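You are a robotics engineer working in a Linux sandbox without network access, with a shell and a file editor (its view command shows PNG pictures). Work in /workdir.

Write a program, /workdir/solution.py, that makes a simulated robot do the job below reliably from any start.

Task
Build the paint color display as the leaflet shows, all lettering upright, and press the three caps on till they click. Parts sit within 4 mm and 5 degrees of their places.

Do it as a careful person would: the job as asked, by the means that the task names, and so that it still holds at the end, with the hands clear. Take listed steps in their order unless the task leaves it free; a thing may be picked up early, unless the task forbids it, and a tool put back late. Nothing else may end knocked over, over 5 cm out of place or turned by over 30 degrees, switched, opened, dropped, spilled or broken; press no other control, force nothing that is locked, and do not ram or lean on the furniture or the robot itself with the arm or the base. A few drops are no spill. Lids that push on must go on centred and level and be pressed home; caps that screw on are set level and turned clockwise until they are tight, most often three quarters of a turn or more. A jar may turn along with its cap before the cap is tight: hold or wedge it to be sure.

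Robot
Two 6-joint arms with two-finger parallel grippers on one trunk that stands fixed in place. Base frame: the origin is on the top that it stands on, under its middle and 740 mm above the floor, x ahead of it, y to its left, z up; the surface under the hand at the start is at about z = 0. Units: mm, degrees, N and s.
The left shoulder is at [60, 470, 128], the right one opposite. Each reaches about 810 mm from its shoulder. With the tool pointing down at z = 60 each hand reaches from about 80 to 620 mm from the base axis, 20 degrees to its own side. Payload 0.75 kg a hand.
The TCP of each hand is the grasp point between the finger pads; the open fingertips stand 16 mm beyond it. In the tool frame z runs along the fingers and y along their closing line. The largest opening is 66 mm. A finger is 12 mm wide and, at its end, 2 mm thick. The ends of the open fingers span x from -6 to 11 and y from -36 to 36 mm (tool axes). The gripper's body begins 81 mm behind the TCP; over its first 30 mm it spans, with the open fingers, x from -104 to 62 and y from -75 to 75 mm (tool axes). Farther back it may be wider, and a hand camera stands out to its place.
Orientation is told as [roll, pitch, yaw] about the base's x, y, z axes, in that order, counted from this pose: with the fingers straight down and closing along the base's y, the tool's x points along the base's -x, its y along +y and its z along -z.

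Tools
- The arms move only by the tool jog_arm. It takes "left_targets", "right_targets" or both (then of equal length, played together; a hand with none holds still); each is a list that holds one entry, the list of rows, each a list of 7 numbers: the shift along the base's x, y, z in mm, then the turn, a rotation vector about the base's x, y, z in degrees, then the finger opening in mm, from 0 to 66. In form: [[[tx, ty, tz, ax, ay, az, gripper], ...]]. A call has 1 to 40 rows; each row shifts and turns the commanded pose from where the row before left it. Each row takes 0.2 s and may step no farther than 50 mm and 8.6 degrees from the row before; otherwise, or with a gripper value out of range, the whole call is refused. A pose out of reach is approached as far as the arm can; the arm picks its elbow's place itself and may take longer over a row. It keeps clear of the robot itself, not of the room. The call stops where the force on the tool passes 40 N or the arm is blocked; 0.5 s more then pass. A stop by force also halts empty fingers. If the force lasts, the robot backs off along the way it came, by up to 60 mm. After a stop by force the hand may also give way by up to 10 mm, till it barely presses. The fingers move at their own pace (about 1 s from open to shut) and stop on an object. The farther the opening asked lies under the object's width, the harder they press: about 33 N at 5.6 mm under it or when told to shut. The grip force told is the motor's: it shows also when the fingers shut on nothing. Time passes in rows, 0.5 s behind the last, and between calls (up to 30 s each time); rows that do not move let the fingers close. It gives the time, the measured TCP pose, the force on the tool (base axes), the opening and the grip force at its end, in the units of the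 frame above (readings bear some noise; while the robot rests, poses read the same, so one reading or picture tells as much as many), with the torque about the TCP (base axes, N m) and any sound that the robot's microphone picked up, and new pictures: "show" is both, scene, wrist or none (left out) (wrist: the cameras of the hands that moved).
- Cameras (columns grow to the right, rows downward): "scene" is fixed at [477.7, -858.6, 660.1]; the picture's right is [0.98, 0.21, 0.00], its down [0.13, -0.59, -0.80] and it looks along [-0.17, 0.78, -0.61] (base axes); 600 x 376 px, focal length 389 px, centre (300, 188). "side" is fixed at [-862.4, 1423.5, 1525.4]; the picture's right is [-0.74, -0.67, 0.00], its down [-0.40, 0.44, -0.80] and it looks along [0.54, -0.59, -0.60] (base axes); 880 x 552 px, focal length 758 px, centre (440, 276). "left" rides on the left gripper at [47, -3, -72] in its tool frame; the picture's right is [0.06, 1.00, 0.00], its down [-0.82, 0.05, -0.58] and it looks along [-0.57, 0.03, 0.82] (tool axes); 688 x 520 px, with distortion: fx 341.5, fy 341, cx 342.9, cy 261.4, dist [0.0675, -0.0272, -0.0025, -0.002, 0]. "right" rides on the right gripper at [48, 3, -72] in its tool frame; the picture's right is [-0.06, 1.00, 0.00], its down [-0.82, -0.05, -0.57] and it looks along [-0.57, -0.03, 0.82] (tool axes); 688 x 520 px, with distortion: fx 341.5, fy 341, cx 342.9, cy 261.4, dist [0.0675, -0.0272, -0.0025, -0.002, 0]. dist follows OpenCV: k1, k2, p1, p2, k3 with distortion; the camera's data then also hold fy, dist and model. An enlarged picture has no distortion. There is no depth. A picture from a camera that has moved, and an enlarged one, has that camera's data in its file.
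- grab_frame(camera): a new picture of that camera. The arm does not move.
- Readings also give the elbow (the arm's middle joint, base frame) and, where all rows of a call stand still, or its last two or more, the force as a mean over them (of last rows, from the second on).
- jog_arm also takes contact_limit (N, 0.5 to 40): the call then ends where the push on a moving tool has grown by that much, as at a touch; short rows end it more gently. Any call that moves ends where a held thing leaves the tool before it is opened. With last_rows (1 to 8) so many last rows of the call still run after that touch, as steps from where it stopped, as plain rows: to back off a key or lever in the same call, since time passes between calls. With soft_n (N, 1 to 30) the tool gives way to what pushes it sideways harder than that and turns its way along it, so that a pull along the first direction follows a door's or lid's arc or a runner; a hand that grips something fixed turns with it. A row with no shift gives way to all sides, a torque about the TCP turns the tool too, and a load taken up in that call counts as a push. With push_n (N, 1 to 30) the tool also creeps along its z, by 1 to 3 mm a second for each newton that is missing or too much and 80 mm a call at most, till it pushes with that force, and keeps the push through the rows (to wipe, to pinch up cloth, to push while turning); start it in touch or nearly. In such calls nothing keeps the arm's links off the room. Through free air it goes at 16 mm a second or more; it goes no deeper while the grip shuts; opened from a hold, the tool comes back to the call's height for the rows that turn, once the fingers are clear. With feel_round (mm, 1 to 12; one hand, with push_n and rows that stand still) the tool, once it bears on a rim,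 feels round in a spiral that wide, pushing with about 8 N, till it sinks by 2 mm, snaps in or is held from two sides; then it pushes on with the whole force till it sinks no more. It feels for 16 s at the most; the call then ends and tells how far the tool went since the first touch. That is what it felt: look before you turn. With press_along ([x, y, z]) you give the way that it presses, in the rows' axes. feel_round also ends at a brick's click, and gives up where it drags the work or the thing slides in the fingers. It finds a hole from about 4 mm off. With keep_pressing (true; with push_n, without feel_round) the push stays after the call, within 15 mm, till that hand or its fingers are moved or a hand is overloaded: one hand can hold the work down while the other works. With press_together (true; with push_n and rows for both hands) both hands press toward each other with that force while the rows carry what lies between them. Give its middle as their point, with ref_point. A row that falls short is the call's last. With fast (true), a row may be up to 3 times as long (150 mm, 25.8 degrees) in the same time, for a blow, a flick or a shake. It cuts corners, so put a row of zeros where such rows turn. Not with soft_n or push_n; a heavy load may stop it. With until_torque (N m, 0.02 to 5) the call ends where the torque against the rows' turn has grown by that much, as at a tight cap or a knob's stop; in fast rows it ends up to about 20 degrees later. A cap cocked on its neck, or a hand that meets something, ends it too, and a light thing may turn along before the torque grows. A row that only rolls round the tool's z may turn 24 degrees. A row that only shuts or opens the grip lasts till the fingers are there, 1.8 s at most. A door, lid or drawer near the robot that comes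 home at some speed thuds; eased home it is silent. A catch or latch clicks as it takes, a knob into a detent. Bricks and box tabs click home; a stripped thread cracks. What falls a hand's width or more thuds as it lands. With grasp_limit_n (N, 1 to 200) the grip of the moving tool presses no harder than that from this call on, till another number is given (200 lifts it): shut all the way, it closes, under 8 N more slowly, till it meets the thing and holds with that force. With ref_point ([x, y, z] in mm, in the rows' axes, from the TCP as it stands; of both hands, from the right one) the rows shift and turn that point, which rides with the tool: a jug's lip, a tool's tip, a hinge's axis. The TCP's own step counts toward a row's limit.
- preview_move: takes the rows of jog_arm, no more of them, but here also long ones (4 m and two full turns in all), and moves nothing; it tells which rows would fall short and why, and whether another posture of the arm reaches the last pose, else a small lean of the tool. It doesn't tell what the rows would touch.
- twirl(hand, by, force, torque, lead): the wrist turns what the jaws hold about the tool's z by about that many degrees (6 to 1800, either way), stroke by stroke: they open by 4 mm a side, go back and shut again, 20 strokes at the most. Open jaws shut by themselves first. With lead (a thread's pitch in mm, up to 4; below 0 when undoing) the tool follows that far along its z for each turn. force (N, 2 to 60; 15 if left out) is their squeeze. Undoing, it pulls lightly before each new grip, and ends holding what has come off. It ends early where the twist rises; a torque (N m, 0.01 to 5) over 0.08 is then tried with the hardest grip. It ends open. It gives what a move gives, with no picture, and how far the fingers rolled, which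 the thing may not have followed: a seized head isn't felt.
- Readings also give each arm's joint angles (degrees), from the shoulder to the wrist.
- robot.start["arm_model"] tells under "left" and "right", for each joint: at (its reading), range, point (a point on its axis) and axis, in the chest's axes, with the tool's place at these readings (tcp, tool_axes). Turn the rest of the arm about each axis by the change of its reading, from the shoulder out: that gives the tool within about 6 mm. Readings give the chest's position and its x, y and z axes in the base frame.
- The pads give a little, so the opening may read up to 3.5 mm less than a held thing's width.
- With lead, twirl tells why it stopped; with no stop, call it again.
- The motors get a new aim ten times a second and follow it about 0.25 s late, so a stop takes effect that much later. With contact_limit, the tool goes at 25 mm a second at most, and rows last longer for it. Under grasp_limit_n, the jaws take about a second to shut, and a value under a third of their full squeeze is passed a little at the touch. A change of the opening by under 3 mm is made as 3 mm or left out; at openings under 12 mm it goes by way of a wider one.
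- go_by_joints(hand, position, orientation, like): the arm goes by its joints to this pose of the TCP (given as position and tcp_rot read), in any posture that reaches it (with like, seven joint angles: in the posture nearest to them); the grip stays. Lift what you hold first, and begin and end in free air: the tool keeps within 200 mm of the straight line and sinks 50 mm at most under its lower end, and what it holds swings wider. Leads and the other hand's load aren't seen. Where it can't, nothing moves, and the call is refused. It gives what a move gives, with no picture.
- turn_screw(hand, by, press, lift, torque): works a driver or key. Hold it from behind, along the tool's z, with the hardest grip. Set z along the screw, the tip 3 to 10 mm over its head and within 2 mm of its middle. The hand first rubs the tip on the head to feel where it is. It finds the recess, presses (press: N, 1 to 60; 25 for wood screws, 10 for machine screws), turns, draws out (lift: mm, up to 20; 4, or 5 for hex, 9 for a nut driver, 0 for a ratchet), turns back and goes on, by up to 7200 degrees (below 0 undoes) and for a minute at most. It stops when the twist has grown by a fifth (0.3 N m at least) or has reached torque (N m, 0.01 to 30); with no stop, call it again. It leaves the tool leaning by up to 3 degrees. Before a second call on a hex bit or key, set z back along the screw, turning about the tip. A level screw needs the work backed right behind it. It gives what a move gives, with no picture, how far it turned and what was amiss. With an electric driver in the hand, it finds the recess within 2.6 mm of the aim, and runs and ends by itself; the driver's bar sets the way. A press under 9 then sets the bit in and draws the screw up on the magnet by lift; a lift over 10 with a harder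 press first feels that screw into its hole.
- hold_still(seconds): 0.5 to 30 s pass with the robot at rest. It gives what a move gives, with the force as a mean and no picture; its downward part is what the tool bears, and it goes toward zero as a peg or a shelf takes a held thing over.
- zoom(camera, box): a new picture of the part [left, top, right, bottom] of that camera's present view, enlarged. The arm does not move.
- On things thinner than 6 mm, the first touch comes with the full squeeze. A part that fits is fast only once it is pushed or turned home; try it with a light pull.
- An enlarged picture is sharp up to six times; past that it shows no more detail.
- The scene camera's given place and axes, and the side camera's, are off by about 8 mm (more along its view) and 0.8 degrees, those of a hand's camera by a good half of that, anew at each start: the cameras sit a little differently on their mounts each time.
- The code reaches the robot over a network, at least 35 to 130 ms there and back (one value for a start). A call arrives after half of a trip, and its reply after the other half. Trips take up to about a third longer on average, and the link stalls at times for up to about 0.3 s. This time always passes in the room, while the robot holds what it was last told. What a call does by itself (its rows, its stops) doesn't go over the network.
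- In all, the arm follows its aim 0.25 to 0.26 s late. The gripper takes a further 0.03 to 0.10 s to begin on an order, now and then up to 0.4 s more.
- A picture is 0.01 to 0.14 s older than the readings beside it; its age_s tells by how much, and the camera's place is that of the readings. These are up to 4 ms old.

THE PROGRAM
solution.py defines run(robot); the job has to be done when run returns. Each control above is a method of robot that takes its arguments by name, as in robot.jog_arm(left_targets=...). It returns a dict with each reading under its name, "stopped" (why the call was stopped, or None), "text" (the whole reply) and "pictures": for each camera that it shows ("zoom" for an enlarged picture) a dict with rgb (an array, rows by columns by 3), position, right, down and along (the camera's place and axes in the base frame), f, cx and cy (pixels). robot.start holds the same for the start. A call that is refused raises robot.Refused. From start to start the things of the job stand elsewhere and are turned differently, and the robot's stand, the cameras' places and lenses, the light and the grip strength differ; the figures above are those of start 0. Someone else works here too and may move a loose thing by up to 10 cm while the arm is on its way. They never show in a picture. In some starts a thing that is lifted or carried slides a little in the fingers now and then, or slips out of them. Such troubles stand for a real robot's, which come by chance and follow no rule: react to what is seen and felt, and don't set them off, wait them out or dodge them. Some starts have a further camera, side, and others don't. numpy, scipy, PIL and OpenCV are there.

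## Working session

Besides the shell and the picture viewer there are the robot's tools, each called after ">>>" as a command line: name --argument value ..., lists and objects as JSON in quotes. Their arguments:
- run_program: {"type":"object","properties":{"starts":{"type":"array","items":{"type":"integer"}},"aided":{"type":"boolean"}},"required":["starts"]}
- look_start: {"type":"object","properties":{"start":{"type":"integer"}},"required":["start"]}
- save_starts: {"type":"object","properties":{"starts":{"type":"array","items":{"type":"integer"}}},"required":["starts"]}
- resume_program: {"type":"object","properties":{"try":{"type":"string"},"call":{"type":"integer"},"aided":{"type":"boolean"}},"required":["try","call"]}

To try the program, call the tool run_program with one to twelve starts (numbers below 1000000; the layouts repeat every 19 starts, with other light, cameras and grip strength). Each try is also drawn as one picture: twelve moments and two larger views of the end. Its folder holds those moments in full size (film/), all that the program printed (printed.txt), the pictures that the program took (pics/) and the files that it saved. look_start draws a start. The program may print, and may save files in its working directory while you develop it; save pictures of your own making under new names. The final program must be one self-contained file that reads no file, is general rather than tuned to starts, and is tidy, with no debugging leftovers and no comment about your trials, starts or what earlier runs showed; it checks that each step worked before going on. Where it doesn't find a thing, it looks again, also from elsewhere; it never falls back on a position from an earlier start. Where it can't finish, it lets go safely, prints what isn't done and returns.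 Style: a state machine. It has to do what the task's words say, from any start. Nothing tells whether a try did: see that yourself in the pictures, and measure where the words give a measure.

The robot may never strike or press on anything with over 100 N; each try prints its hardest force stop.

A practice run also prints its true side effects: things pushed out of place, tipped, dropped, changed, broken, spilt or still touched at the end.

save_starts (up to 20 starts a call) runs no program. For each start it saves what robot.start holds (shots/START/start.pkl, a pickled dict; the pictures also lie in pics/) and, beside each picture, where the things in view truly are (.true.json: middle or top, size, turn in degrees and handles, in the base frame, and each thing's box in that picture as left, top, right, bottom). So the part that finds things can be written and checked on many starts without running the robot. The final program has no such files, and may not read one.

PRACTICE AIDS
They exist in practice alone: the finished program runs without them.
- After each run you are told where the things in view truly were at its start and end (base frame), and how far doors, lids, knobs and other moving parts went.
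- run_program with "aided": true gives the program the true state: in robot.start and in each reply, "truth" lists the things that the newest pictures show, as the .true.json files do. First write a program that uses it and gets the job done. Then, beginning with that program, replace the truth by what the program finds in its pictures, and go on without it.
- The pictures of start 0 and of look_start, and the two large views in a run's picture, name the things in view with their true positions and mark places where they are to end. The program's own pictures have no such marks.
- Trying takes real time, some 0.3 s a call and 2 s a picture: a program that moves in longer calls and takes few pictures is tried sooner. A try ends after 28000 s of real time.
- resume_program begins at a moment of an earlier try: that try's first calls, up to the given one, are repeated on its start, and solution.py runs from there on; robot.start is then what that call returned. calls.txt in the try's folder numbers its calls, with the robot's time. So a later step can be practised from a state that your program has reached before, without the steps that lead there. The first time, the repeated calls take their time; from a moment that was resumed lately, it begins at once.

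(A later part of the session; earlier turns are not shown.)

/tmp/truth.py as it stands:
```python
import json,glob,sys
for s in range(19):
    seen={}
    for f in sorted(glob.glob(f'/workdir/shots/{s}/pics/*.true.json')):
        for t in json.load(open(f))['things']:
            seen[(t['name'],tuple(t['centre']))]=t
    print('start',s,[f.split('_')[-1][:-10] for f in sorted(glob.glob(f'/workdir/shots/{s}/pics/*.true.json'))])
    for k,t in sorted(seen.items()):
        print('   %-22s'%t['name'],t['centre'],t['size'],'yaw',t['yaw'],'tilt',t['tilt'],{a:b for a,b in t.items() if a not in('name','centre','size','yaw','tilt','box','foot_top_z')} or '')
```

View /workdir/runs/002_start1/pics/000_scene.png

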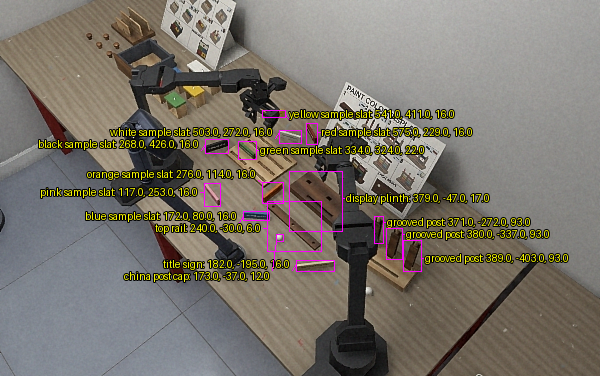

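```bash
cd /workdir; python3 /tmp/truth.py > /tmp/truth.txt; sed -n '201,400p' /tmp/truth.txt | sed 's/sample slat//; s/\.0//g; s/  */ /g' | awk '{print}' | sed 's/\[88, 10, 32\]//; s/\[24, 22, 176\]//; s/\[23, 23, 23\]//; s/tilt 0//' | paste -sd' ' | sed 's/start /\nstart /g'
python3 - <<'E'
import pickle, numpy as np
from PIL import Image
ims=[]
for s in range(19):
    d=pickle.load(open(f'/workdir/shots/{s}/start.pkl','rb'))
    p=d['pictures']['scene']
    print(s,list(d['pictures']),p['position'],p['along'],p['f'],p['rgb'].shape, d['left_position'],d['right_position'],d['pictures']['left']['f'],d['pictures']['left']['dist'], d['arm_model']['left']['point'][0])
    ims.append(p['rgb'])
for k in range(0,19,6):
    W=np.zeros((376*3,1200,3),np.uint8)
    for i,im in enumerate(ims[k:k+6]):
        W[(i//2)*376:(i//2)*376+im.shape[0],(i%2)*600:(i%2)*600+im.shape[1]]=im[:376,:600]
    Image.fromarray(W).save(f'/tmp/scenes{k//6}.png')
E
```

```text
 title sign [508, -272, 16] [120, 8, 32] yaw 96    top rail [223, 45, 6] [240, 28, 12] yaw 87    white [64, 169, 16]  yaw -8    yellow [365, 559, 16]  yaw -120   
start 12 ['left', 'right', 'scene', 'side']  black [139, 159, 16]  yaw 96    blue [489, 363, 16]  yaw -30    china post cap [129, -13, 12]  yaw -100    china post cap [518, -428, 12]  yaw -20    display plinth [413, -84, 17] [270, 100, 34] yaw 88    green [253, 55, 16]  yaw 137    grooved post [320, -441, 93]  yaw -90    grooved post [320, -375, 93]  yaw -90    grooved post [320, -309, 93]  yaw -90    orange [135, 304, 16]  yaw 175    pink [552, 231, 16]  yaw 76    red [240, 190, 16]  yaw 72    title sign [277, -97, 28] [120, 8, 32] yaw 162    top rail [268, -132, 6] [240, 28, 12] yaw 90    white [292, 274, 22]  yaw -90    yellow [452, 91, 5]  yaw 13 tilt 90  
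start 13 ['left', 'right', 'scene', 'side']  black [481, 244, 16]  yaw -3    blue [350, -20, 16]  yaw 102    china post cap [159, -153, 12]  yaw -64    china post cap [421, -483, 12]  yaw -128    display plinth [251, -14, 17] [270, 100, 34] yaw -92    green [283, 449, 16]  yaw -37    grooved post [362, -359, 93]  yaw -102    grooved post [376, -294, 93]  yaw -102    grooved post [390, -230, 93]  yaw -102    orange [119, 219, 16]  yaw 89    pink [142, -63, 16]  yaw 106    red [497, 355, 16]  yaw -29    title sign [60, -195, 16] [120, 8, 32] yaw -153    top rail [83, -16, 6] [240, 28, 12] yaw -89    white [153, 65, 16]  yaw -98    yellow [53, 230, 16]  yaw 67   
start 14 ['left', 'right', 'scene', 'side']  black [470, 118, 16]  yaw 40    blue [476, 244, 16]  yaw -99    china post cap [220, -363, 12]  yaw 40    china post cap [447, -44, 12]  yaw 118    display plinth [355, 70, 17] [270, 100, 34] yaw -90    green [546, 365, 16]  yaw 108    grooved post [466, -177, 93]  yaw -79    grooved post [478, -242, 93]  yaw -79    grooved post [490, -307, 93]  yaw -79    orange [540, 509, 16]  yaw 165    pink [183, 301, 16]  yaw 86    red [334, 316, 22]  yaw -90    title sign [268, -219, 16] [120, 8, 32] yaw -173    top rail [145, 51, 6] [240, 28, 12] yaw -68    white [225, 430, 16]  yaw -92    yellow [474, 370, 16]  yaw 75   
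start 15 ['left', 'right', 'scene', 'side']  black [484, 191, 16]  yaw 179    blue [394, 68, 16]  yaw 106    china post cap [185, -367, 12]  yaw -122    china post cap [286, -398, 12]  yaw 179    display plinth [217, -173, 17] [270, 100, 34] yaw -66    green [473, 371, 16]  yaw -85    grooved post [422, -357, 93]  yaw -94    grooved post [426, -291, 93]  yaw -94    grooved post [430, -225, 93]  yaw -94    orange [179, 337, 16]  yaw -16    pink [269, 35, 16]  yaw -67    red [375, 135, 5]  yaw 175 tilt 90   title sign [476, -85, 16] [120, 8, 32] yaw 65    top rail [181, 108, 6] [240, 28, 12] yaw 84    white [374, 450, 16]  yaw -40    yellow [274, 144, 16]  yaw 129   
start 16 ['left', 'right', 'scene', 'side']  black [505, 404, 16]  yaw 149    blue [467, 86, 16]  yaw -101    china post cap [181, -236, 12]  yaw -26    china post cap [329, -466, 12]  yaw -47    display plinth [349, -6, 17] [270, 100, 34] yaw -76    green [173, 341, 16]  yaw 51    grooved post [327, -207, 93]  yaw -84    grooved post [334, -273, 93]  yaw -84    grooved post [340, -339, 93]  yaw -84    orange [326, 374, 22]  yaw -90    pink [72, 217, 16]  yaw 159    red [284, 266, 22]  yaw -90    title sign [189, -26, 4] [120, 8, 32] yaw -102 tilt 90   top rail [177, 71, 6] [240, 28, 12] yaw -122    white [294, 493, 16]  yaw -42    yellow [471, 310, 16]  yaw 37   
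start 17 ['left', 'right', 'scene', 'side']  black [438, 274, 16]  yaw 94    blue [237, 537, 16]  yaw 174    china post cap [99, -319, 12]  yaw -126    china post cap [202, -135, 12]  yaw 156    display plinth [304, 62, 17] [270, 100, 34] yaw -92    green [151, 283, 16]  yaw -91    grooved post [386, -270, 93]  yaw -90    grooved post [386, -204, 93]  yaw -90    grooved post [386, -138, 93]  yaw -90    orange [347, 240, 16]  yaw -6    pink [533, 326, 16]  yaw -171    red [126, 151, 16]  yaw -88    title sign [121, -74, 16] [120, 8, 32] yaw -111    top rail [191, 63, 6] [240, 28, 12] yaw -93    white [242, 424, 22]  yaw -90    yellow [425, 130, 16]  yaw 178   
start 18 ['left', 'right', 'scene', 'side']  black [173, 124, 16]  yaw -76    blue [376, 266, 22]  yaw -90    china post cap [163, -191, 12]  yaw 66    china post cap [456, -53, 12]  yaw -91    display plinth [336, 25, 17] [270, 100, 34] yaw -85    green [153, 359, 16]  yaw 19    grooved post [313, -250, 93]  yaw -55    grooved post [351, -304, 93]  yaw -55    grooved post [389, -357, 93]  yaw -55    orange [524, 369, 16]  yaw -166    pink [176, -88, 16]  yaw -110    red [498, 288, 16]  yaw -81    title sign [525, -332, 16] [120, 8, 32] yaw 81    top rail [227, -30, 6] [240, 28, 12] yaw -89    white [208, 277, 16]  yaw -168    yellow [481, 111, 16]  yaw 34  
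0 ['scene', 'right', 'left', 'side'] [ 477.7 -858.6  660.1] [-0.1652  0.7777 -0.6065] 389.3 (376, 600, 3) [365.8, 203.7, 222.2] [347.4, -67.9, 221.2] 341.5 [ 0.0675 -0.0272 -0.0025 -0.002   0.    ] [60.0, 470.0, -48.0]
1 ['scene', 'right', 'left', 'side'] [-409.7 -764.4 1468.4] [ 0.4261  0.4519 -0.7838] 516.5 (376, 600, 3) [344.9, 237.1, 223.0] [336.8, -110.4, 222.1] 341.5 [ 0.0675 -0.0272 -0.0025 -0.002   0.    ] [60.0, 470.0, -48.0]
2 ['scene', 'right', 'left', 'side'] [ -96.1 -878.5 1102.9] [ 0.3053  0.6493 -0.6965] 516.5 (376, 600, 3) [437.9, 386.3, 223.5] [288.9, -16.7, 220.8] 341.5 [ 0.0675 -0.0272 -0.0025 -0.002   0.    ] [60.0, 470.0, -48.0]
3 ['scene', 'right', 'left', 'side'] [-191.6  794.3 1100.1] [ 0.4209 -0.5273 -0.7381] 516.5 (376, 600, 3) [301.2, 187.4, 258.5] [269.8, -107.4, 275.2] 341.5 [ 0.0675 -0.0272 -0.0025 -0.002   0.    ] [60.0, 470.0, -48.0]
4 ['scene', 'right', 'left', 'side'] [-386.2  618.6  652.4] [ 0.6399 -0.5496 -0.537 ] 477.7 (376, 600, 3) [322.3, 147.6, 222.6] [332.8, -121.4, 242.2] 341.5 [ 0.0675 -0.0272 -0.0025 -0.002   0.    ] [60.0, 470.0, -48.0]
5 ['scene', 'right', 'left', 'side'] [-336.1 -891.2 1070.3] [ 0.4596  0.546  -0.7005] 516.5 (376, 600, 3) [349.1, 61.3, 221.1] [289.6, -204.3, 278.1] 341.5 [ 0.0675 -0.0272 -0.0025 -0.002   0.    ] [60.0, 470.0, -48.0]
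6 ['scene', 'right', 'left', 'side'] [ 552.7 -706.   778. ] [-0.2148  0.6359 -0.7413] 415.8 (376, 600, 3) [326.7, 137.1, 223.0] [327.0, -136.0, 223.3] 341.5 [ 0.0675 -0.0272 -0.0025 -0.002   0.    ] [60.0, 470.0, -48.0]
7 ['scene', 'right', 'left', 'side'] [-180.7 -473.3  873.3] [ 0.4743  0.3641 -0.8015] 516.5 (376, 600, 3) [342.7, 91.8, 222.0] [353.4, -223.7, 223.8] 341.5 [ 0.0675 -0.0272 -0.0025 -0.002   0.    ] [60.0, 470.0, -48.0]
8 ['scene', 'right', 'left', 'side'] [-100.1 -805.5 1046.3] [ 0.2939  0.6364 -0.7132] 499.7 (376, 600, 3) [296.6, 194.7, 258.4] [338.0, -107.3, 247.6] 341.5 [ 0.0675 -0.0272 -0.0025 -0.002   0.    ] [60.0, 470.0, -48.0]
9 ['scene', 'right', 'left', 'side'] [ -80.4 -671.7  837.4] [ 0.2795  0.5601 -0.7799] 445.4 (376, 600, 3) [322.0, 148.7, 223.2] [303.4, -183.9, 250.5] 341.5 [ 0.0675 -0.0272 -0.0025 -0.002   0.    ] [60.0, 470.0, -48.0]
10 ['scene', 'right', 'left', 'side'] [-192.   708.2 1132. ] [ 0.3523 -0.5153 -0.7813] 516.5 (376, 600, 3) [353.0, 31.3, 221.0] [319.7, -269.8, 224.5] 341.5 [ 0.0675 -0.0272 -0.0025 -0.002   0.    ] [60.0, 470.0, -48.0]
11 ['scene', 'right', 'left', 'side'] [-187.4 -929.3  958.6] [ 0.3063  0.7294 -0.6116] 516.5 (376, 600, 3) [338.3, 246.7, 223.7] [352.0, -42.9, 221.6] 341.5 [ 0.0675 -0.0272 -0.0025 -0.002   0.    ] [60.0, 470.0, -48.0]
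12 ['scene', 'right', 'left', 'side'] [-339.9  810.5  948.6] [ 0.4814 -0.6038 -0.6353] 516.5 (376, 600, 3) [348.1, 65.5, 221.8] [346.9, -234.1, 258.1] 341.5 [ 0.0675 -0.0272 -0.0025 -0.002   0.    ] [60.0, 470.0, -48.0]
13 ['scene', 'right', 'left', 'side'] [-93.1   3.9 638. ] [ 0.4431  0.0256 -0.8961] 291.7 (376, 600, 3) [348.2, 231.5, 223.6] [345.7, -75.0, 221.7] 341.5 [ 0.0675 -0.0272 -0.0025 -0.002   0.    ] [60.0, 470.0, -48.0]
14 ['scene', 'right', 'left', 'side'] [-586.7 -713.1 1462.3] [ 0.4875  0.4529 -0.7465] 516.5 (376, 600, 3) [345.1, 332.3, 265.1] [350.2, -51.1, 221.2] 341.5 [ 0.0675 -0.0272 -0.0025 -0.002   0.    ] [60.0, 470.0, -48.0]
15 ['scene', 'right', 'left', 'side'] [ 487.9 -747.9  762.2] [-0.2364  0.6579 -0.7151] 350.1 (376, 600, 3) [371.3, 193.9, 223.3] [338.1, -104.9, 221.7] 341.5 [ 0.0675 -0.0272 -0.0025 -0.002   0.    ] [60.0, 470.0, -48.0]
16 ['scene', 'right', 'left', 'side'] [-177.5  486.9  945.6] [ 0.4148 -0.3445 -0.8422] 434.1 (376, 600, 3) [343.4, 239.4, 252.6] [344.3, -82.5, 221.4] 341.5 [ 0.0675 -0.0272 -0.0025 -0.002   0.    ] [60.0, 470.0, -48.0]
17 ['scene', 'right', 'left', 'side'] [-238.5 -555.8  626.5] [ 0.4718  0.6365 -0.6101] 400.2 (376, 600, 3) [348.5, 293.1, 243.8] [353.2, -32.3, 220.6] 341.5 [ 0.0675 -0.0272 -0.0025 -0.002   0.    ] [60.0, 470.0, -48.0]
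18 ['scene', 'right', 'left', 'side'] [-372.3  657.  1135. ] [ 0.4586 -0.4287 -0.7784] 516.5 (376, 600, 3) [340.7, 243.5, 270.6] [344.4, -82.7, 221.5] 341.5 [ 0.0675 -0.0272 -0.0025 -0.002   0.    ] [60.0, 470.0, -48.0]
```

View /tmp/scenes0.png

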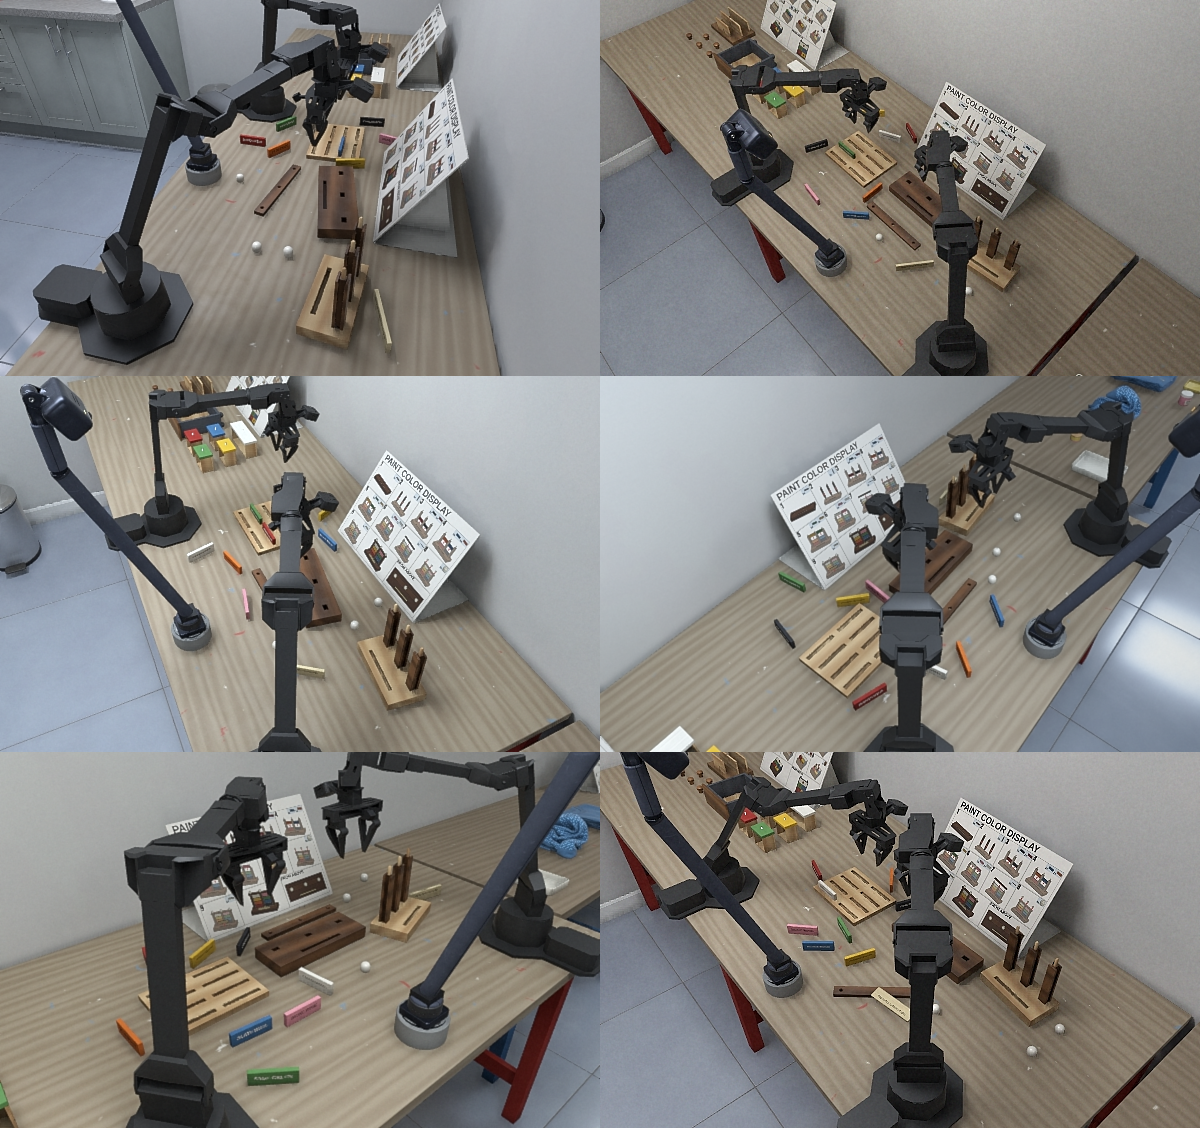

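View /tmp/scenes1.png

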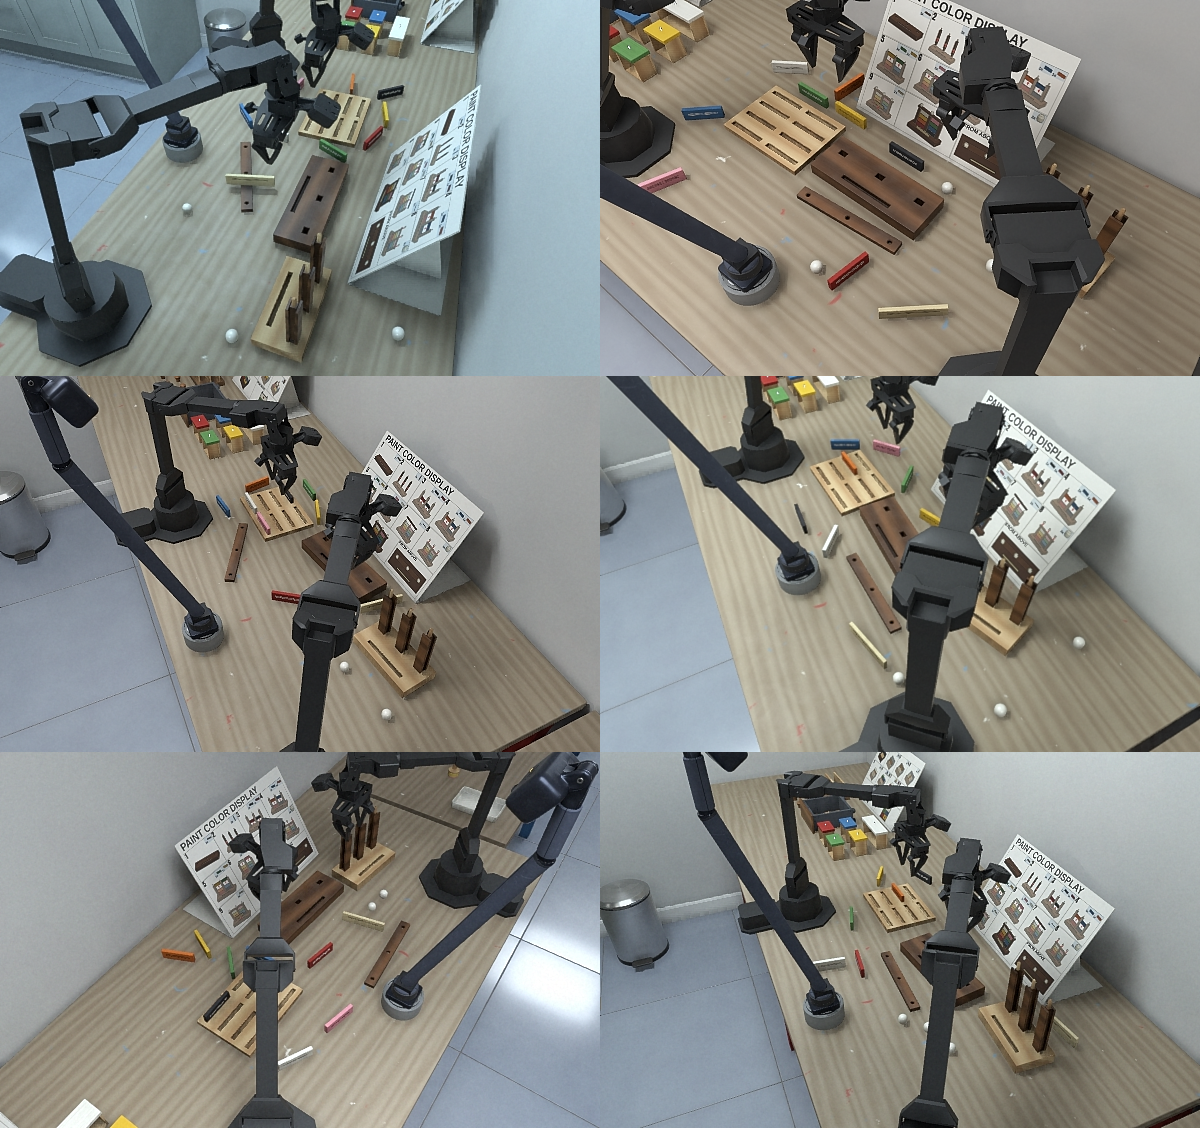

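View /tmp/scenes2.png

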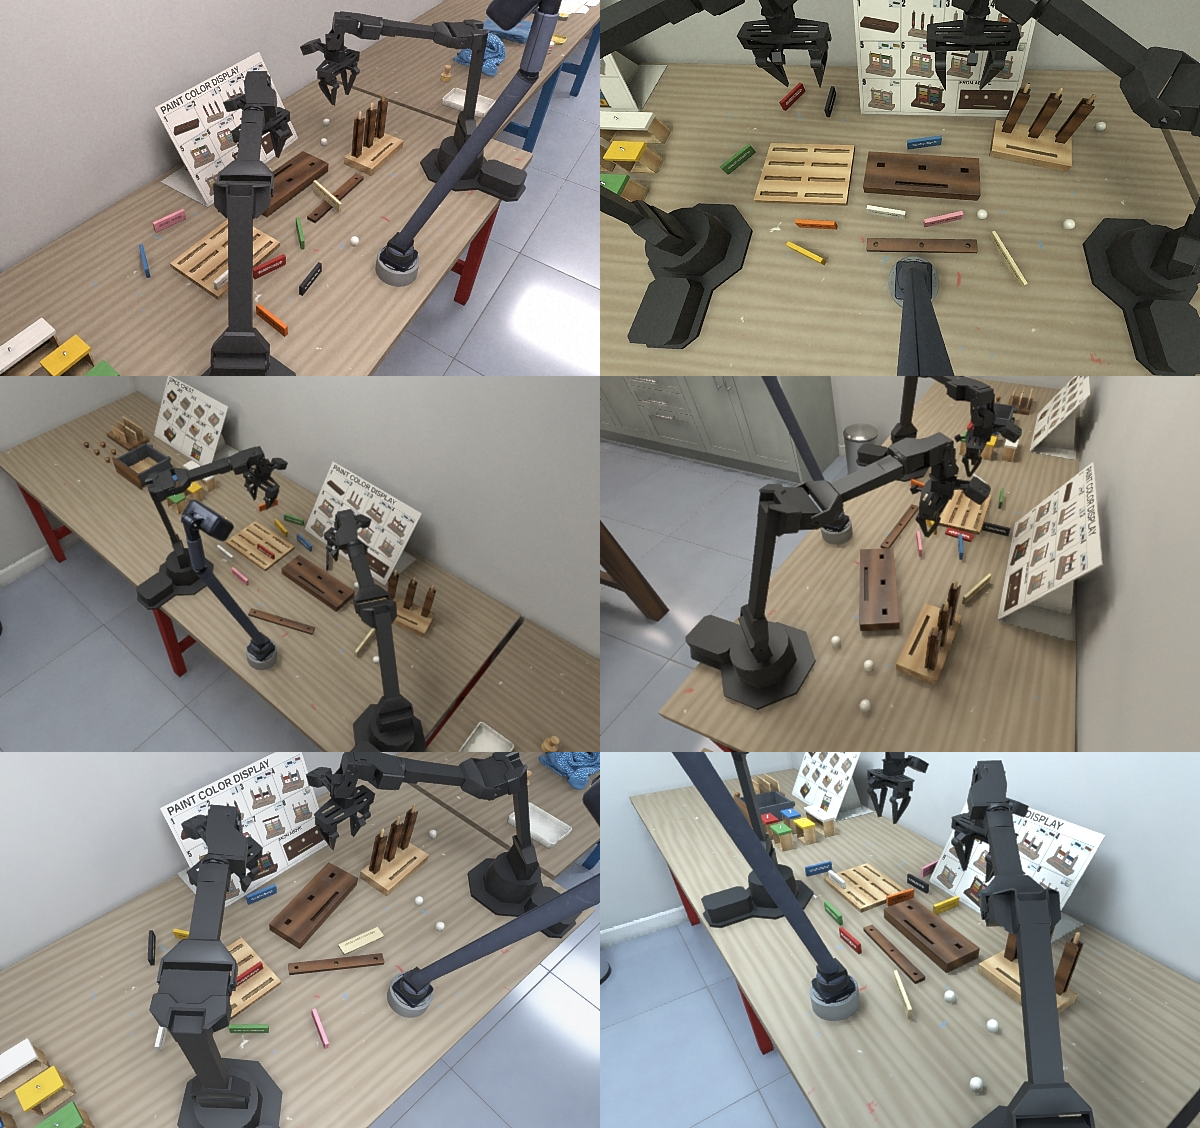

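```bash
cd /workdir; cat > solution.py <<'E'
import numpy as np, time, os, sys
from scipy.spatial.transform import Rotation as Rot
def run(robot):
    print(os.getcwd(), sys.version, os.cpu_count(), [m for m in dir(robot) if not m.startswith('_')])
    print(robot.start.keys())
    # raise and pitch the right hand so that its camera faces the leaflet
    rows=[[-10,10,15,0,-3,0,66]]*8
    r=robot.jog_arm(right_targets=[rows], left_targets=[[[-10,20,10,0,0,0,66]]*8], show='both')
    print(r['text']); print(r.keys())
    for box in ([0,0,688,520],[150,200,550,520]):
        t=time.time()
        z=robot.zoom(camera='right',box=box)
        p=z['pictures']['zoom']
        print(time.time()-t, z['text'],{k:(v if k!='rgb' else v.shape) for k,v in p.items()})
    z=robot.zoom(camera='scene',box=[200,100,400,300])
    p=z['pictures']['zoom']
    print(z['text'],{k:(v if k!='rgb' else v.shape) for k,v in p.items()})
    r=robot.preview_move(right_targets=[[[300,0,0,0,0,0,66],[300,0,0,0,0,0,66]]])
    print(r)
E
```

```text
(no output)
```

>>> run_program --starts '[0]' --aided true

```text
start 0: the program ran to its end; ended at 2 s after 5 calls; force stops 0; side effects: none; picture: runs/003_start0/film.png
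truly, at the start (base frame, mm): display plinth middle [399.0, -45.0, 17.0], turned -80.0 degrees; title sign middle [535.0, -391.0, 16.0], turned 105.0 degrees; top rail middle [233.0, -18.0, 6.0], turned 78.0 degrees; grooved post middle [471.0, -296.0, 93.0], turned -97.0 degrees; grooved post middle [464.0, -361.0, 93.0], turned -97.0 degrees; grooved post middle [456.0, -427.0, 93.0], turned -97.0 degrees; red sample slat middle [84.0, 204.0, 16.0], turned -2.0 degrees; orange sample slat middle [182.0, 173.0, 16.0], turned -126.0 degrees; yellow sample slat middle [414.0, 137.0, 16.0], turned -165.0 degrees; white sample slat middle [254.0, 347.0, 16.0], turned 79.0 degrees; black sample slat middle [459.0, 426.0, 16.0], turned -176.0 degrees; blue sample slat middle [376.0, 216.0, 22.0], turned -90.0 degrees; green sample slat middle [163.0, 343.0, 16.0], turned 54.0 degrees; pink sample slat middle [534.0, 303.0, 16.0], turned -18.0 degrees; china post cap middle [111.0, 0.0, 12.0], turned 74.0 degrees; china post cap middle [316.0, -253.0, 12.0], turned -147.0 degrees
truly, at the end (base frame, mm): display plinth middle [399.0, -45.0, 17.0], turned -80.0 degrees; title sign middle [535.0, -391.0, 16.0], turned 105.0 degrees; top rail middle [233.0, -18.0, 6.0], turned 78.0 degrees; grooved post middle [471.0, -296.0, 93.0], turned -97.0 degrees; grooved post middle [464.0, -361.0, 93.0], turned -97.0 degrees; grooved post middle [456.0, -427.0, 93.0], turned -97.0 degrees; red sample slat middle [84.0, 204.0, 16.0], turned -2.0 degrees; orange sample slat middle [182.0, 173.0, 16.0], turned -126.0 degrees; yellow sample slat middle [414.0, 137.0, 16.0], turned -165.0 degrees; white sample slat middle [254.0, 347.0, 16.0], turned 79.0 degrees; black sample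 slat middle [459.0, 426.0, 16.0], turned -176.0 degrees; blue sample slat middle [376.0, 216.0, 22.0], turned -90.0 degrees; green sample slat middle [163.0, 343.0, 16.0], turned 54.0 degrees; pink sample slat middle [534.0, 303.0, 16.0], turned -18.0 degrees; china post cap middle [111.0, 0.0, 12.0], turned 74.0 degrees; china post cap middle [316.0, -253.0, 12.0], turned -147.0 degrees
egrees; no clear posture reaches the last pose from here)', 'right hand would fall short': 'row 1, 2 (row 1: the arm is stretched; short by 297.0 mm and 0.0 degrees; no clear posture reaches the last pose from here)', 'truth': [{'name': 'display plinth', 'centre': [399.0, -45.0, 17.0], 'size': [270.0, 100.0, 34.0], 'yaw': -80.0, 'tilt': 0, 'foot_top_z': [0.0, 34.0]}, {'name': 'title sign', 'centre': [535.0, -391.0, 16.0], 'size': [120.0, 8.0, 32.0], 'yaw': 105.0, 'tilt': 0, 'foot_top_z': [0.0, 32.0]}, {'name': 'top rail', 'centre': [233.0, -18.0, 6.0], 'size': [240.0, 28.0, 12.0], 'yaw': 78.0, 'tilt': 0, 'foot_top_z': [0.0, 12.0]}, {'name': 'grooved post', 'centre': [471.0, -296.0, 93.0], 'size': [24.0, 22.0, 176.0], 'yaw': -97.0, 'tilt': 0, 'foot_top_z': [5.0, 181.0]}, {'name': 'grooved post', 'centre': [464.0, -361.0, 93.0], 'size': [24.0, 22.0, 176.0], 'yaw': -97.0, 'tilt': 0, 'foot_top_z': [5.0, 181.0]}, {'name': 'grooved post', 'centre': [456.0, -427.0, 93.0], 'size': [24.0, 22.0, 176.0], 'yaw': -97.0, 'tilt': 0, 'foot_top_z': [5.0, 181.0]}, {'name': 'red sample slat', 'centre': [84.0, 204.0, 16.0], 'size': [88.0, 10.0, 32.0], 'yaw': -2.0, 'tilt': 0, 'foot_top_z': [0.0, 32.0]}, {'name': 'orange sample slat', 'centre': [182.0, 173.0, 16.0], 'size': [88.0, 10.0, 32.0], 'yaw': -126.0, 'tilt': 0, 'foot_top_z': [0.0, 32.0]}, {'name': 'yellow sample slat', 'centre': [414.0, 137.0, 16.0],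 'size': [88.0, 10.0, 32.0], 'yaw': -165.0, 'tilt': 0, 'foot_top_z': [0.0, 32.0]}, {'name': 'white sample slat', 'centre': [254.0, 347.0, 16.0], 'size': [88.0, 10.0, 32.0], 'yaw': 79.0, 'tilt': 0, 'foot_top_z': [0.0, 32.0]}, {'name': 'black sample slat', 'centre': [459.0, 426.0, 16.0], 'size': [88.0, 10.0, 32.0], 'yaw': -176.0, 'tilt': 0, 'foot_top_z': [0.0, 32.0]}, {'name': 'blue sample slat', 'centre': [376.0, 216.0, 22.0], 'size': [88.0, 10.0, 32.0], 'yaw': -90.0, 'tilt': 0, 'foot_top_z': [6.0, 38.0]}, {'name': 'green sample slat', 'centre': [163.0, 343.0, 16.0], 'size': [88.0, 10.0, 32.0], 'yaw': 54.0, 'tilt': 0, 'foot_top_z': [0.0, 32.0]}, {'name': 'pink sample slat', 'centre': [534.0, 303.0, 16.0], 'size': [88.0, 10.0, 32.0], 'yaw': -18.0, 'tilt': 0, 'foot_top_z': [0.0, 32.0]}, {'name': 'china post cap', 'centre': [111.0, 0.0, 12.0], 'size': [23.0, 23.0, 23.0], 'yaw': 74.0, 'tilt': 0, 'foot_top_z': [0.0, 23.0]}, {'name': 'china post cap', 'centre': [316.0, -253.0, 12.0], 'size': [23.0, 23.0, 23.0], 'yaw': -147.0, 'tilt': 0, 'foot_top_z': [0.0, 23.0]}], 'pictures': {}}
```

```bash
cd /workdir/runs/003_start0; ls -R; cut -c1-900 printed.txt; cat calls.txt | cut -c1-300; cat pics/*zoom*.json
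```

```text
.:
calls.txt
film
film.png
pics
printed.txt
solution.py

./film:
00_0s.png
01_0s.png
02_0s.png
03_2s.png
04_2s.png
05_2s.png
06_2s.png
07_2s.png
08_2s.png
09_2s.png
10_2s.png
11_2s.png

./pics:
000_left.json
000_left.png
000_right.json
000_right.png
000_scene.json
000_scene.png
000_side.json
000_side.png
001_left.json
001_left.png
001_right.json
001_right.png
001_scene.json
001_scene.png
002_zoom.json
002_zoom.png
003_zoom.json
003_zoom.png
004_zoom.json
004_zoom.png
/workdir/runs/003_start0 3.13.15 (main, Aug  5 2026, 12:25:43) [GCC 15.3.0] 2 ['Refused', 'start']
dict_keys(['stopped', 'text', 'time_s', 'left_position', 'left_tcp_rot', 'left_force', 'left_wrist_torque', 'left_gripper_width', 'left_grasp_force', 'left_joint angles', 'left_elbow', 'right_position', 'right_tcp_rot', 'right_force', 'right_wrist_torque', 'right_gripper_width', 'right_grasp_force', 'right_joint angles', 'right_elbow', 'chest position', 'chest axes', 'truth', 'pictures', 'arm_model'])
time_s: 1.6
left_position: [319.4, 299.8, 271.9]
left_tcp_rot: [0.4, 0.9, 0.0]
left_force: [3.3, -2.8, 2.6]
left_wrist_torque: [-0.02, -0.13, 0.01]
left_gripper_width: 66.0
left_grasp_force: 0.2
left_joint angles: [33.2, -8.2, 0.0, 90.9, 0.2, 98.4, 33.2]
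left_elbow: [73.9, 461.0, 432.9]
right_position: [301.5, -23.9, 291.0]
right_tcp_rot: [-0.5, -13.1, 0.2]
right_force: [-1.3, -2.0, -0.8]
right_wrist_torque: [0.08, -0.04, 0.08]
right_gripper_width: 66.0
right_grasp_force: 0.0
right_joint angles: [66.3, 41.2, 0.0, 14.0, -13.9, 119.2, 58.7]
right_elbow: [157.0, -248.1, 314.0]
right hand out of reach, approached as far as the arm can: row 5 (row 5: the arm is stretched; short by 11.0 mm and 2.0 degrees)
left joints allow a turn about the tool's z of: [200.0, -140.0]
right joints allow a turn about the tool's z of: [110.0, -230.0]
chest position: [-0.1, 0.1, 128.1]
chest axes: [[1.0, 0.0, 0.0], [0.0, 1.0, 0.0], [0.0, 0.0, 1.0]]
dict_keys(['stopped', 'text', 'time_s', 'left_position', 'left_tcp_rot', 'left_force', 'left_wrist_torque', 'left_gripper_width', 'left_grasp_force', 'left_joint angles', 'left_elbow', 'right_position', 'right_tcp_rot', 'right_force', 'right_wrist_torque', 'right_gripper_width', 'right_grasp_force', 'right_joint angles', 'right_elbow', 'right hand out of reach, approached as far as the arm can', "left joints allow a turn about the tool's z of", "right joints allow a turn about the tool's z of", 'chest position', 'chest axes', 'truth', 'pictures'])
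0.4367232322692871 1.02 times; it has an f, cx and cy of its own {'position': array([239.4, -21.5, 350.7]), 'right': array([0.0562, 0.9984, 0.0065]), 'down': array([ 0.6632, -0.0422,  0.7473]), 'along': array([ 0.7464, -0.0377, -0.6645]), 'f': 348.1, 'cx': 340.5, 'cy': 257.9, 'age_s': 0.04, 'rgb': (516, 688, 3)}
0.4019913673400879 1.64 times; it has an f, cx and cy of its own {'position': array([239.4, -21.6, 351.1]), 'right': array([0.0563, 0.9984, 0.0074]), 'down': array([ 0.6626, -0.0428,  0.7477]), 'along': array([ 0.7469, -0.0372, -0.6639]), 'f': 560.5, 'cx': 331.7, 'cy': 100.5, 'age_s': 0.043, 'rgb': (516, 688, 3)}
1.88 times; it has an f, cx and cy of its own {'position': array([ 477.7, -858.6,  660.1]), 'right': array([0.9782, 0.2078, 0.    ]), 'down': array([ 0.126 , -0.5933, -0.795 ]), 'along': array([-0.1652,  0.7777, -0.6065]), 'f': 731.8, 'cx': 300.0, 'cy': 165.4, 'age_s': 0.112, 'rgb': (376, 600, 3)}
{'stopped': None, 'text': 'right hand would fall short: row 1, 2 (row 1: the arm is stretched; short by 297.0 mm and 0.0 degrees; no clear posture reaches the last pose from here)', 'right hand would fall short': 'row 1, 2 (row 1: the arm is stretched; short by 297.0 mm and 0.0 degrees; no clear posture reaches the last pose from here)', 'truth': [{'name': 'display plinth', 'centre': [399.0, -45.0, 17.0], 'size': [270.0, 100.0, 34.0], 'yaw': -80.0, 'tilt': 0, 'foot_top_z': [0.0, 34.0]}, {'name': 'title sign', 'centre': [535.0, -391.0, 16.0], 'size': [120.0, 8.0, 32.0], 'yaw': 105.0, 'tilt': 0, 'foot_top_z': [0.0, 32.0]}, {'name': 'top rail', 'centre': [233.0, -18.0, 6.0], 'size': [240.0, 28.0, 12.0], 'yaw': 78.0, 'tilt': 0, 'foot_top_z': [0.0, 12.0]}, {'name': 'grooved post', 'centre': [471.0, -296.0, 93.0], 'size': [24.0, 22.0, 176.0], 'yaw': -97.0, 'tilt': 0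, 'foot_top_z': [5.0, 181.0]
1 1.6 s jog_arm
2 1.7 s zoom
3 1.8 s zoom
4 1.8 s zoom
5 1.9 s preview_move
{"position": [239.4, -21.5, 350.7], "right": [0.0562, 0.9984, 0.0065], "down": [0.6632, -0.0422, 0.7473], "along": [0.7464, -0.0377, -0.6645], "f": 348.1, "cx": 340.5, "cy": 257.9, "age_s": 0.04}{"position": [239.4, -21.6, 351.1], "right": [0.0563, 0.9984, 0.0074], "down": [0.6626, -0.0428, 0.7477], "along": [0.7469, -0.0372, -0.6639], "f": 560.5, "cx": 331.7, "cy": 100.5, "age_s": 0.043}{"position": [477.7, -858.6, 660.1], "right": [0.9782, 0.2078, 0.0], "down": [0.126, -0.5933, -0.795], "along": [-0.1652, 0.7777, -0.6065], "f": 731.8, "cx": 300.0, "cy": 165.4, "age_s": 0.112}
```

```bash
cd /workdir/runs/003_start0/pics; python3 -c "
from PIL import Image
a=Image.open('002_zoom.png').rotate(180);b=Image.open('003_zoom.png').rotate(180)
W=Image.new('RGB',(1376,516));W.paste(a,(0,0));W.paste(b,(688,0));W.save('/tmp/a.png')"
```

```text
(no output)
```

View /tmp/a.png

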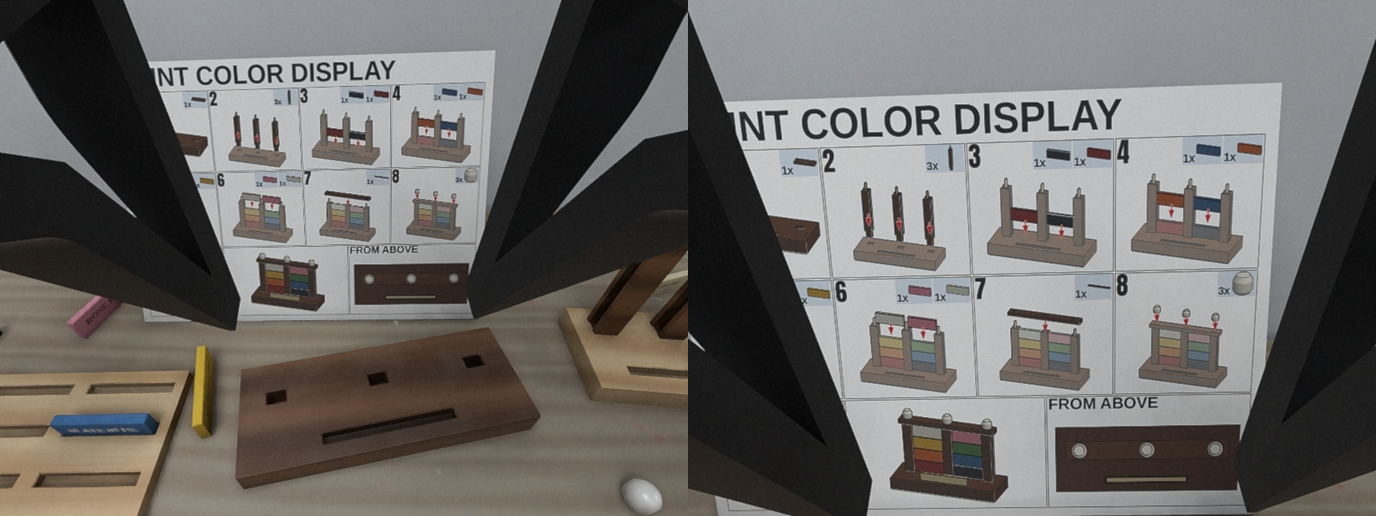

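```bash
mkdir -p /workdir/dev; cd /workdir; cat > dev/xlib.py <<'E'
"""exploration helpers"""
import numpy as np, pickle
from scipy.spatial.transform import Rotation as Rot
R0=np.diag([-1.,1,-1])
def rot_of(rpy): return Rot.from_euler('xyz',rpy,degrees=True).as_matrix()@R0
def rpy_of(R): return Rot.from_matrix(R@R0.T).as_euler('xyz',degrees=True)
def rv(v): return Rot.from_rotvec(np.radians(v)).as_matrix()
def logR(R): return np.degrees(Rot.from_matrix(R).as_rotvec())
class X:
    def __init__(s,robot):
        s.robot=robot; s.r=robot.start; s.log=[]; s.grip={'left':66,'right':66}
        s.cmd={h:s.pose(h) for h in('left','right')}
    def pose(s,h): return np.array(s.r[h+'_position']),rot_of(s.r[h+'_tcp_rot'])
    def jog(s,h,rows,**k):
        s.r=s.robot.jog_arm(**{h+'_targets':[[[float(x) for x in r] for r in rows]]},**k)
        s.log.append(('jog',h,rows,k,{a:b for a,b in s.r.items() if a!='pictures'}))
        return s.r
    def to(s,h,p,R,step=40,frm='meas',**k):
        p0,Rr=s.pose(h) if frm=='meas' else s.cmd[h]
        d=np.array(p,float)-p0; w=logR(R@Rr.T)
        n=int(max(1,np.ceil(np.linalg.norm(d)/step),np.ceil(np.linalg.norm(w)/8)))
        s.cmd[h]=(np.array(p,float),R)
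        return s.jog(h,[[*(d/n),*(w/n),s.grip[h]]]*n,**k)
    def show(s,h,tag=''):
        r=s.r
        print(tag,r['time_s'],r[h+'_position'],r[h+'_tcp_rot'],'F',r[h+'_force'],'g',r[h+'_gripper_width'],r[h+'_grasp_force'],'q',r[h+'_joint angles'],r['stopped'],[ (k,v) for k,v in r.items() if 'reach' in k or 'sound' in k])
    def pic(s,cam,box=None,tag=''):
        z=s.robot.grab_frame(camera=cam) if box is None else s.robot.zoom(camera=cam,box=[int(b) for b in box])
        p=z['pictures'][cam if box is None else 'zoom']
        s.log.append(('pic',cam,box,tag,p,z.get('truth'),{a:b for a,b in s.r.items() if a not in('pictures','truth')},z['text']))
        return p
    def save(s): pickle.dump(s.log,open('log.pkl','wb'))
def cam_R(look,yaw):
    """tool rotation: pitch by `look` about tool y, yaw about z"""
    return rv([0,0,yaw])@rv([0,look,0])@R0
E
cat > solution.py <<'E'
import sys; sys.path.insert(0,'/workdir/dev')
from xlib import *
def run(robot):
    x=X(robot); h='right'
    x.show(h,'start')
    x.jog(h,[[0,-20,0,0,0,0,66]]); x.show(h,'y-20')
    x.jog(h,[[0,0,0,0,0,0,66]]); x.show(h,'zero')
    x.jog(h,[[0,0,0,0,0,0,66]]*5); x.show(h,'zero5')
    for i in range(8):
        x.jog(h,[[0,2,0,0,0,0,66]]); x.show(h,'y+2')
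    for i in range(6):
        x.jog(h,[[2,0,0,0,0,0,66]]); x.show(h,'x+2')
    for i in range(6):
        x.jog(h,[[-2,0,0,0,0,0,66]]); x.show(h,'x-2')
    for i in range(6):
        x.jog(h,[[0,0,-2,0,0,0,66]]); x.show(h,'z-2')
    for i in range(6):
        x.jog(h,[[0,0,2,0,0,0,66]]); x.show(h,'z+2')
    for i in range(4):
        x.jog(h,[[0,0,0,0,0,1,66]]); x.show(h,'rz+1')
    for i in range(4):
        x.jog(h,[[0,0,0,1,0,0,66]]); x.show(h,'rx+1')
    x.to(h,[330,-340,230],cam_R(0,0)); x.show(h)
    x.pic(h); x.pic(h,[230,130,460,300])
    x.to(h,[330,-340,130],cam_R(-35,0)); x.show(h)
    x.pic(h); x.pic(h,[230,130,460,300])
    x.to(h,[316,-253,200],cam_R(0,0));
    x.to(h,[316,-253,60],cam_R(0,0)); x.show(h)
    x.pic(h); x.pic(h,[230,80,460,250])
    x.to(h,[380,-45,130],cam_R(0,10)); x.show(h)
    x.pic(h); x.pic(h,[230,80,460,250])
    x.to(h,[230,-40,130],cam_R(0,-10)); x.show(h)
    x.pic(h); x.pic(h,[230,80,460,250])
    x.save()
E
```

```text
(no output)
```

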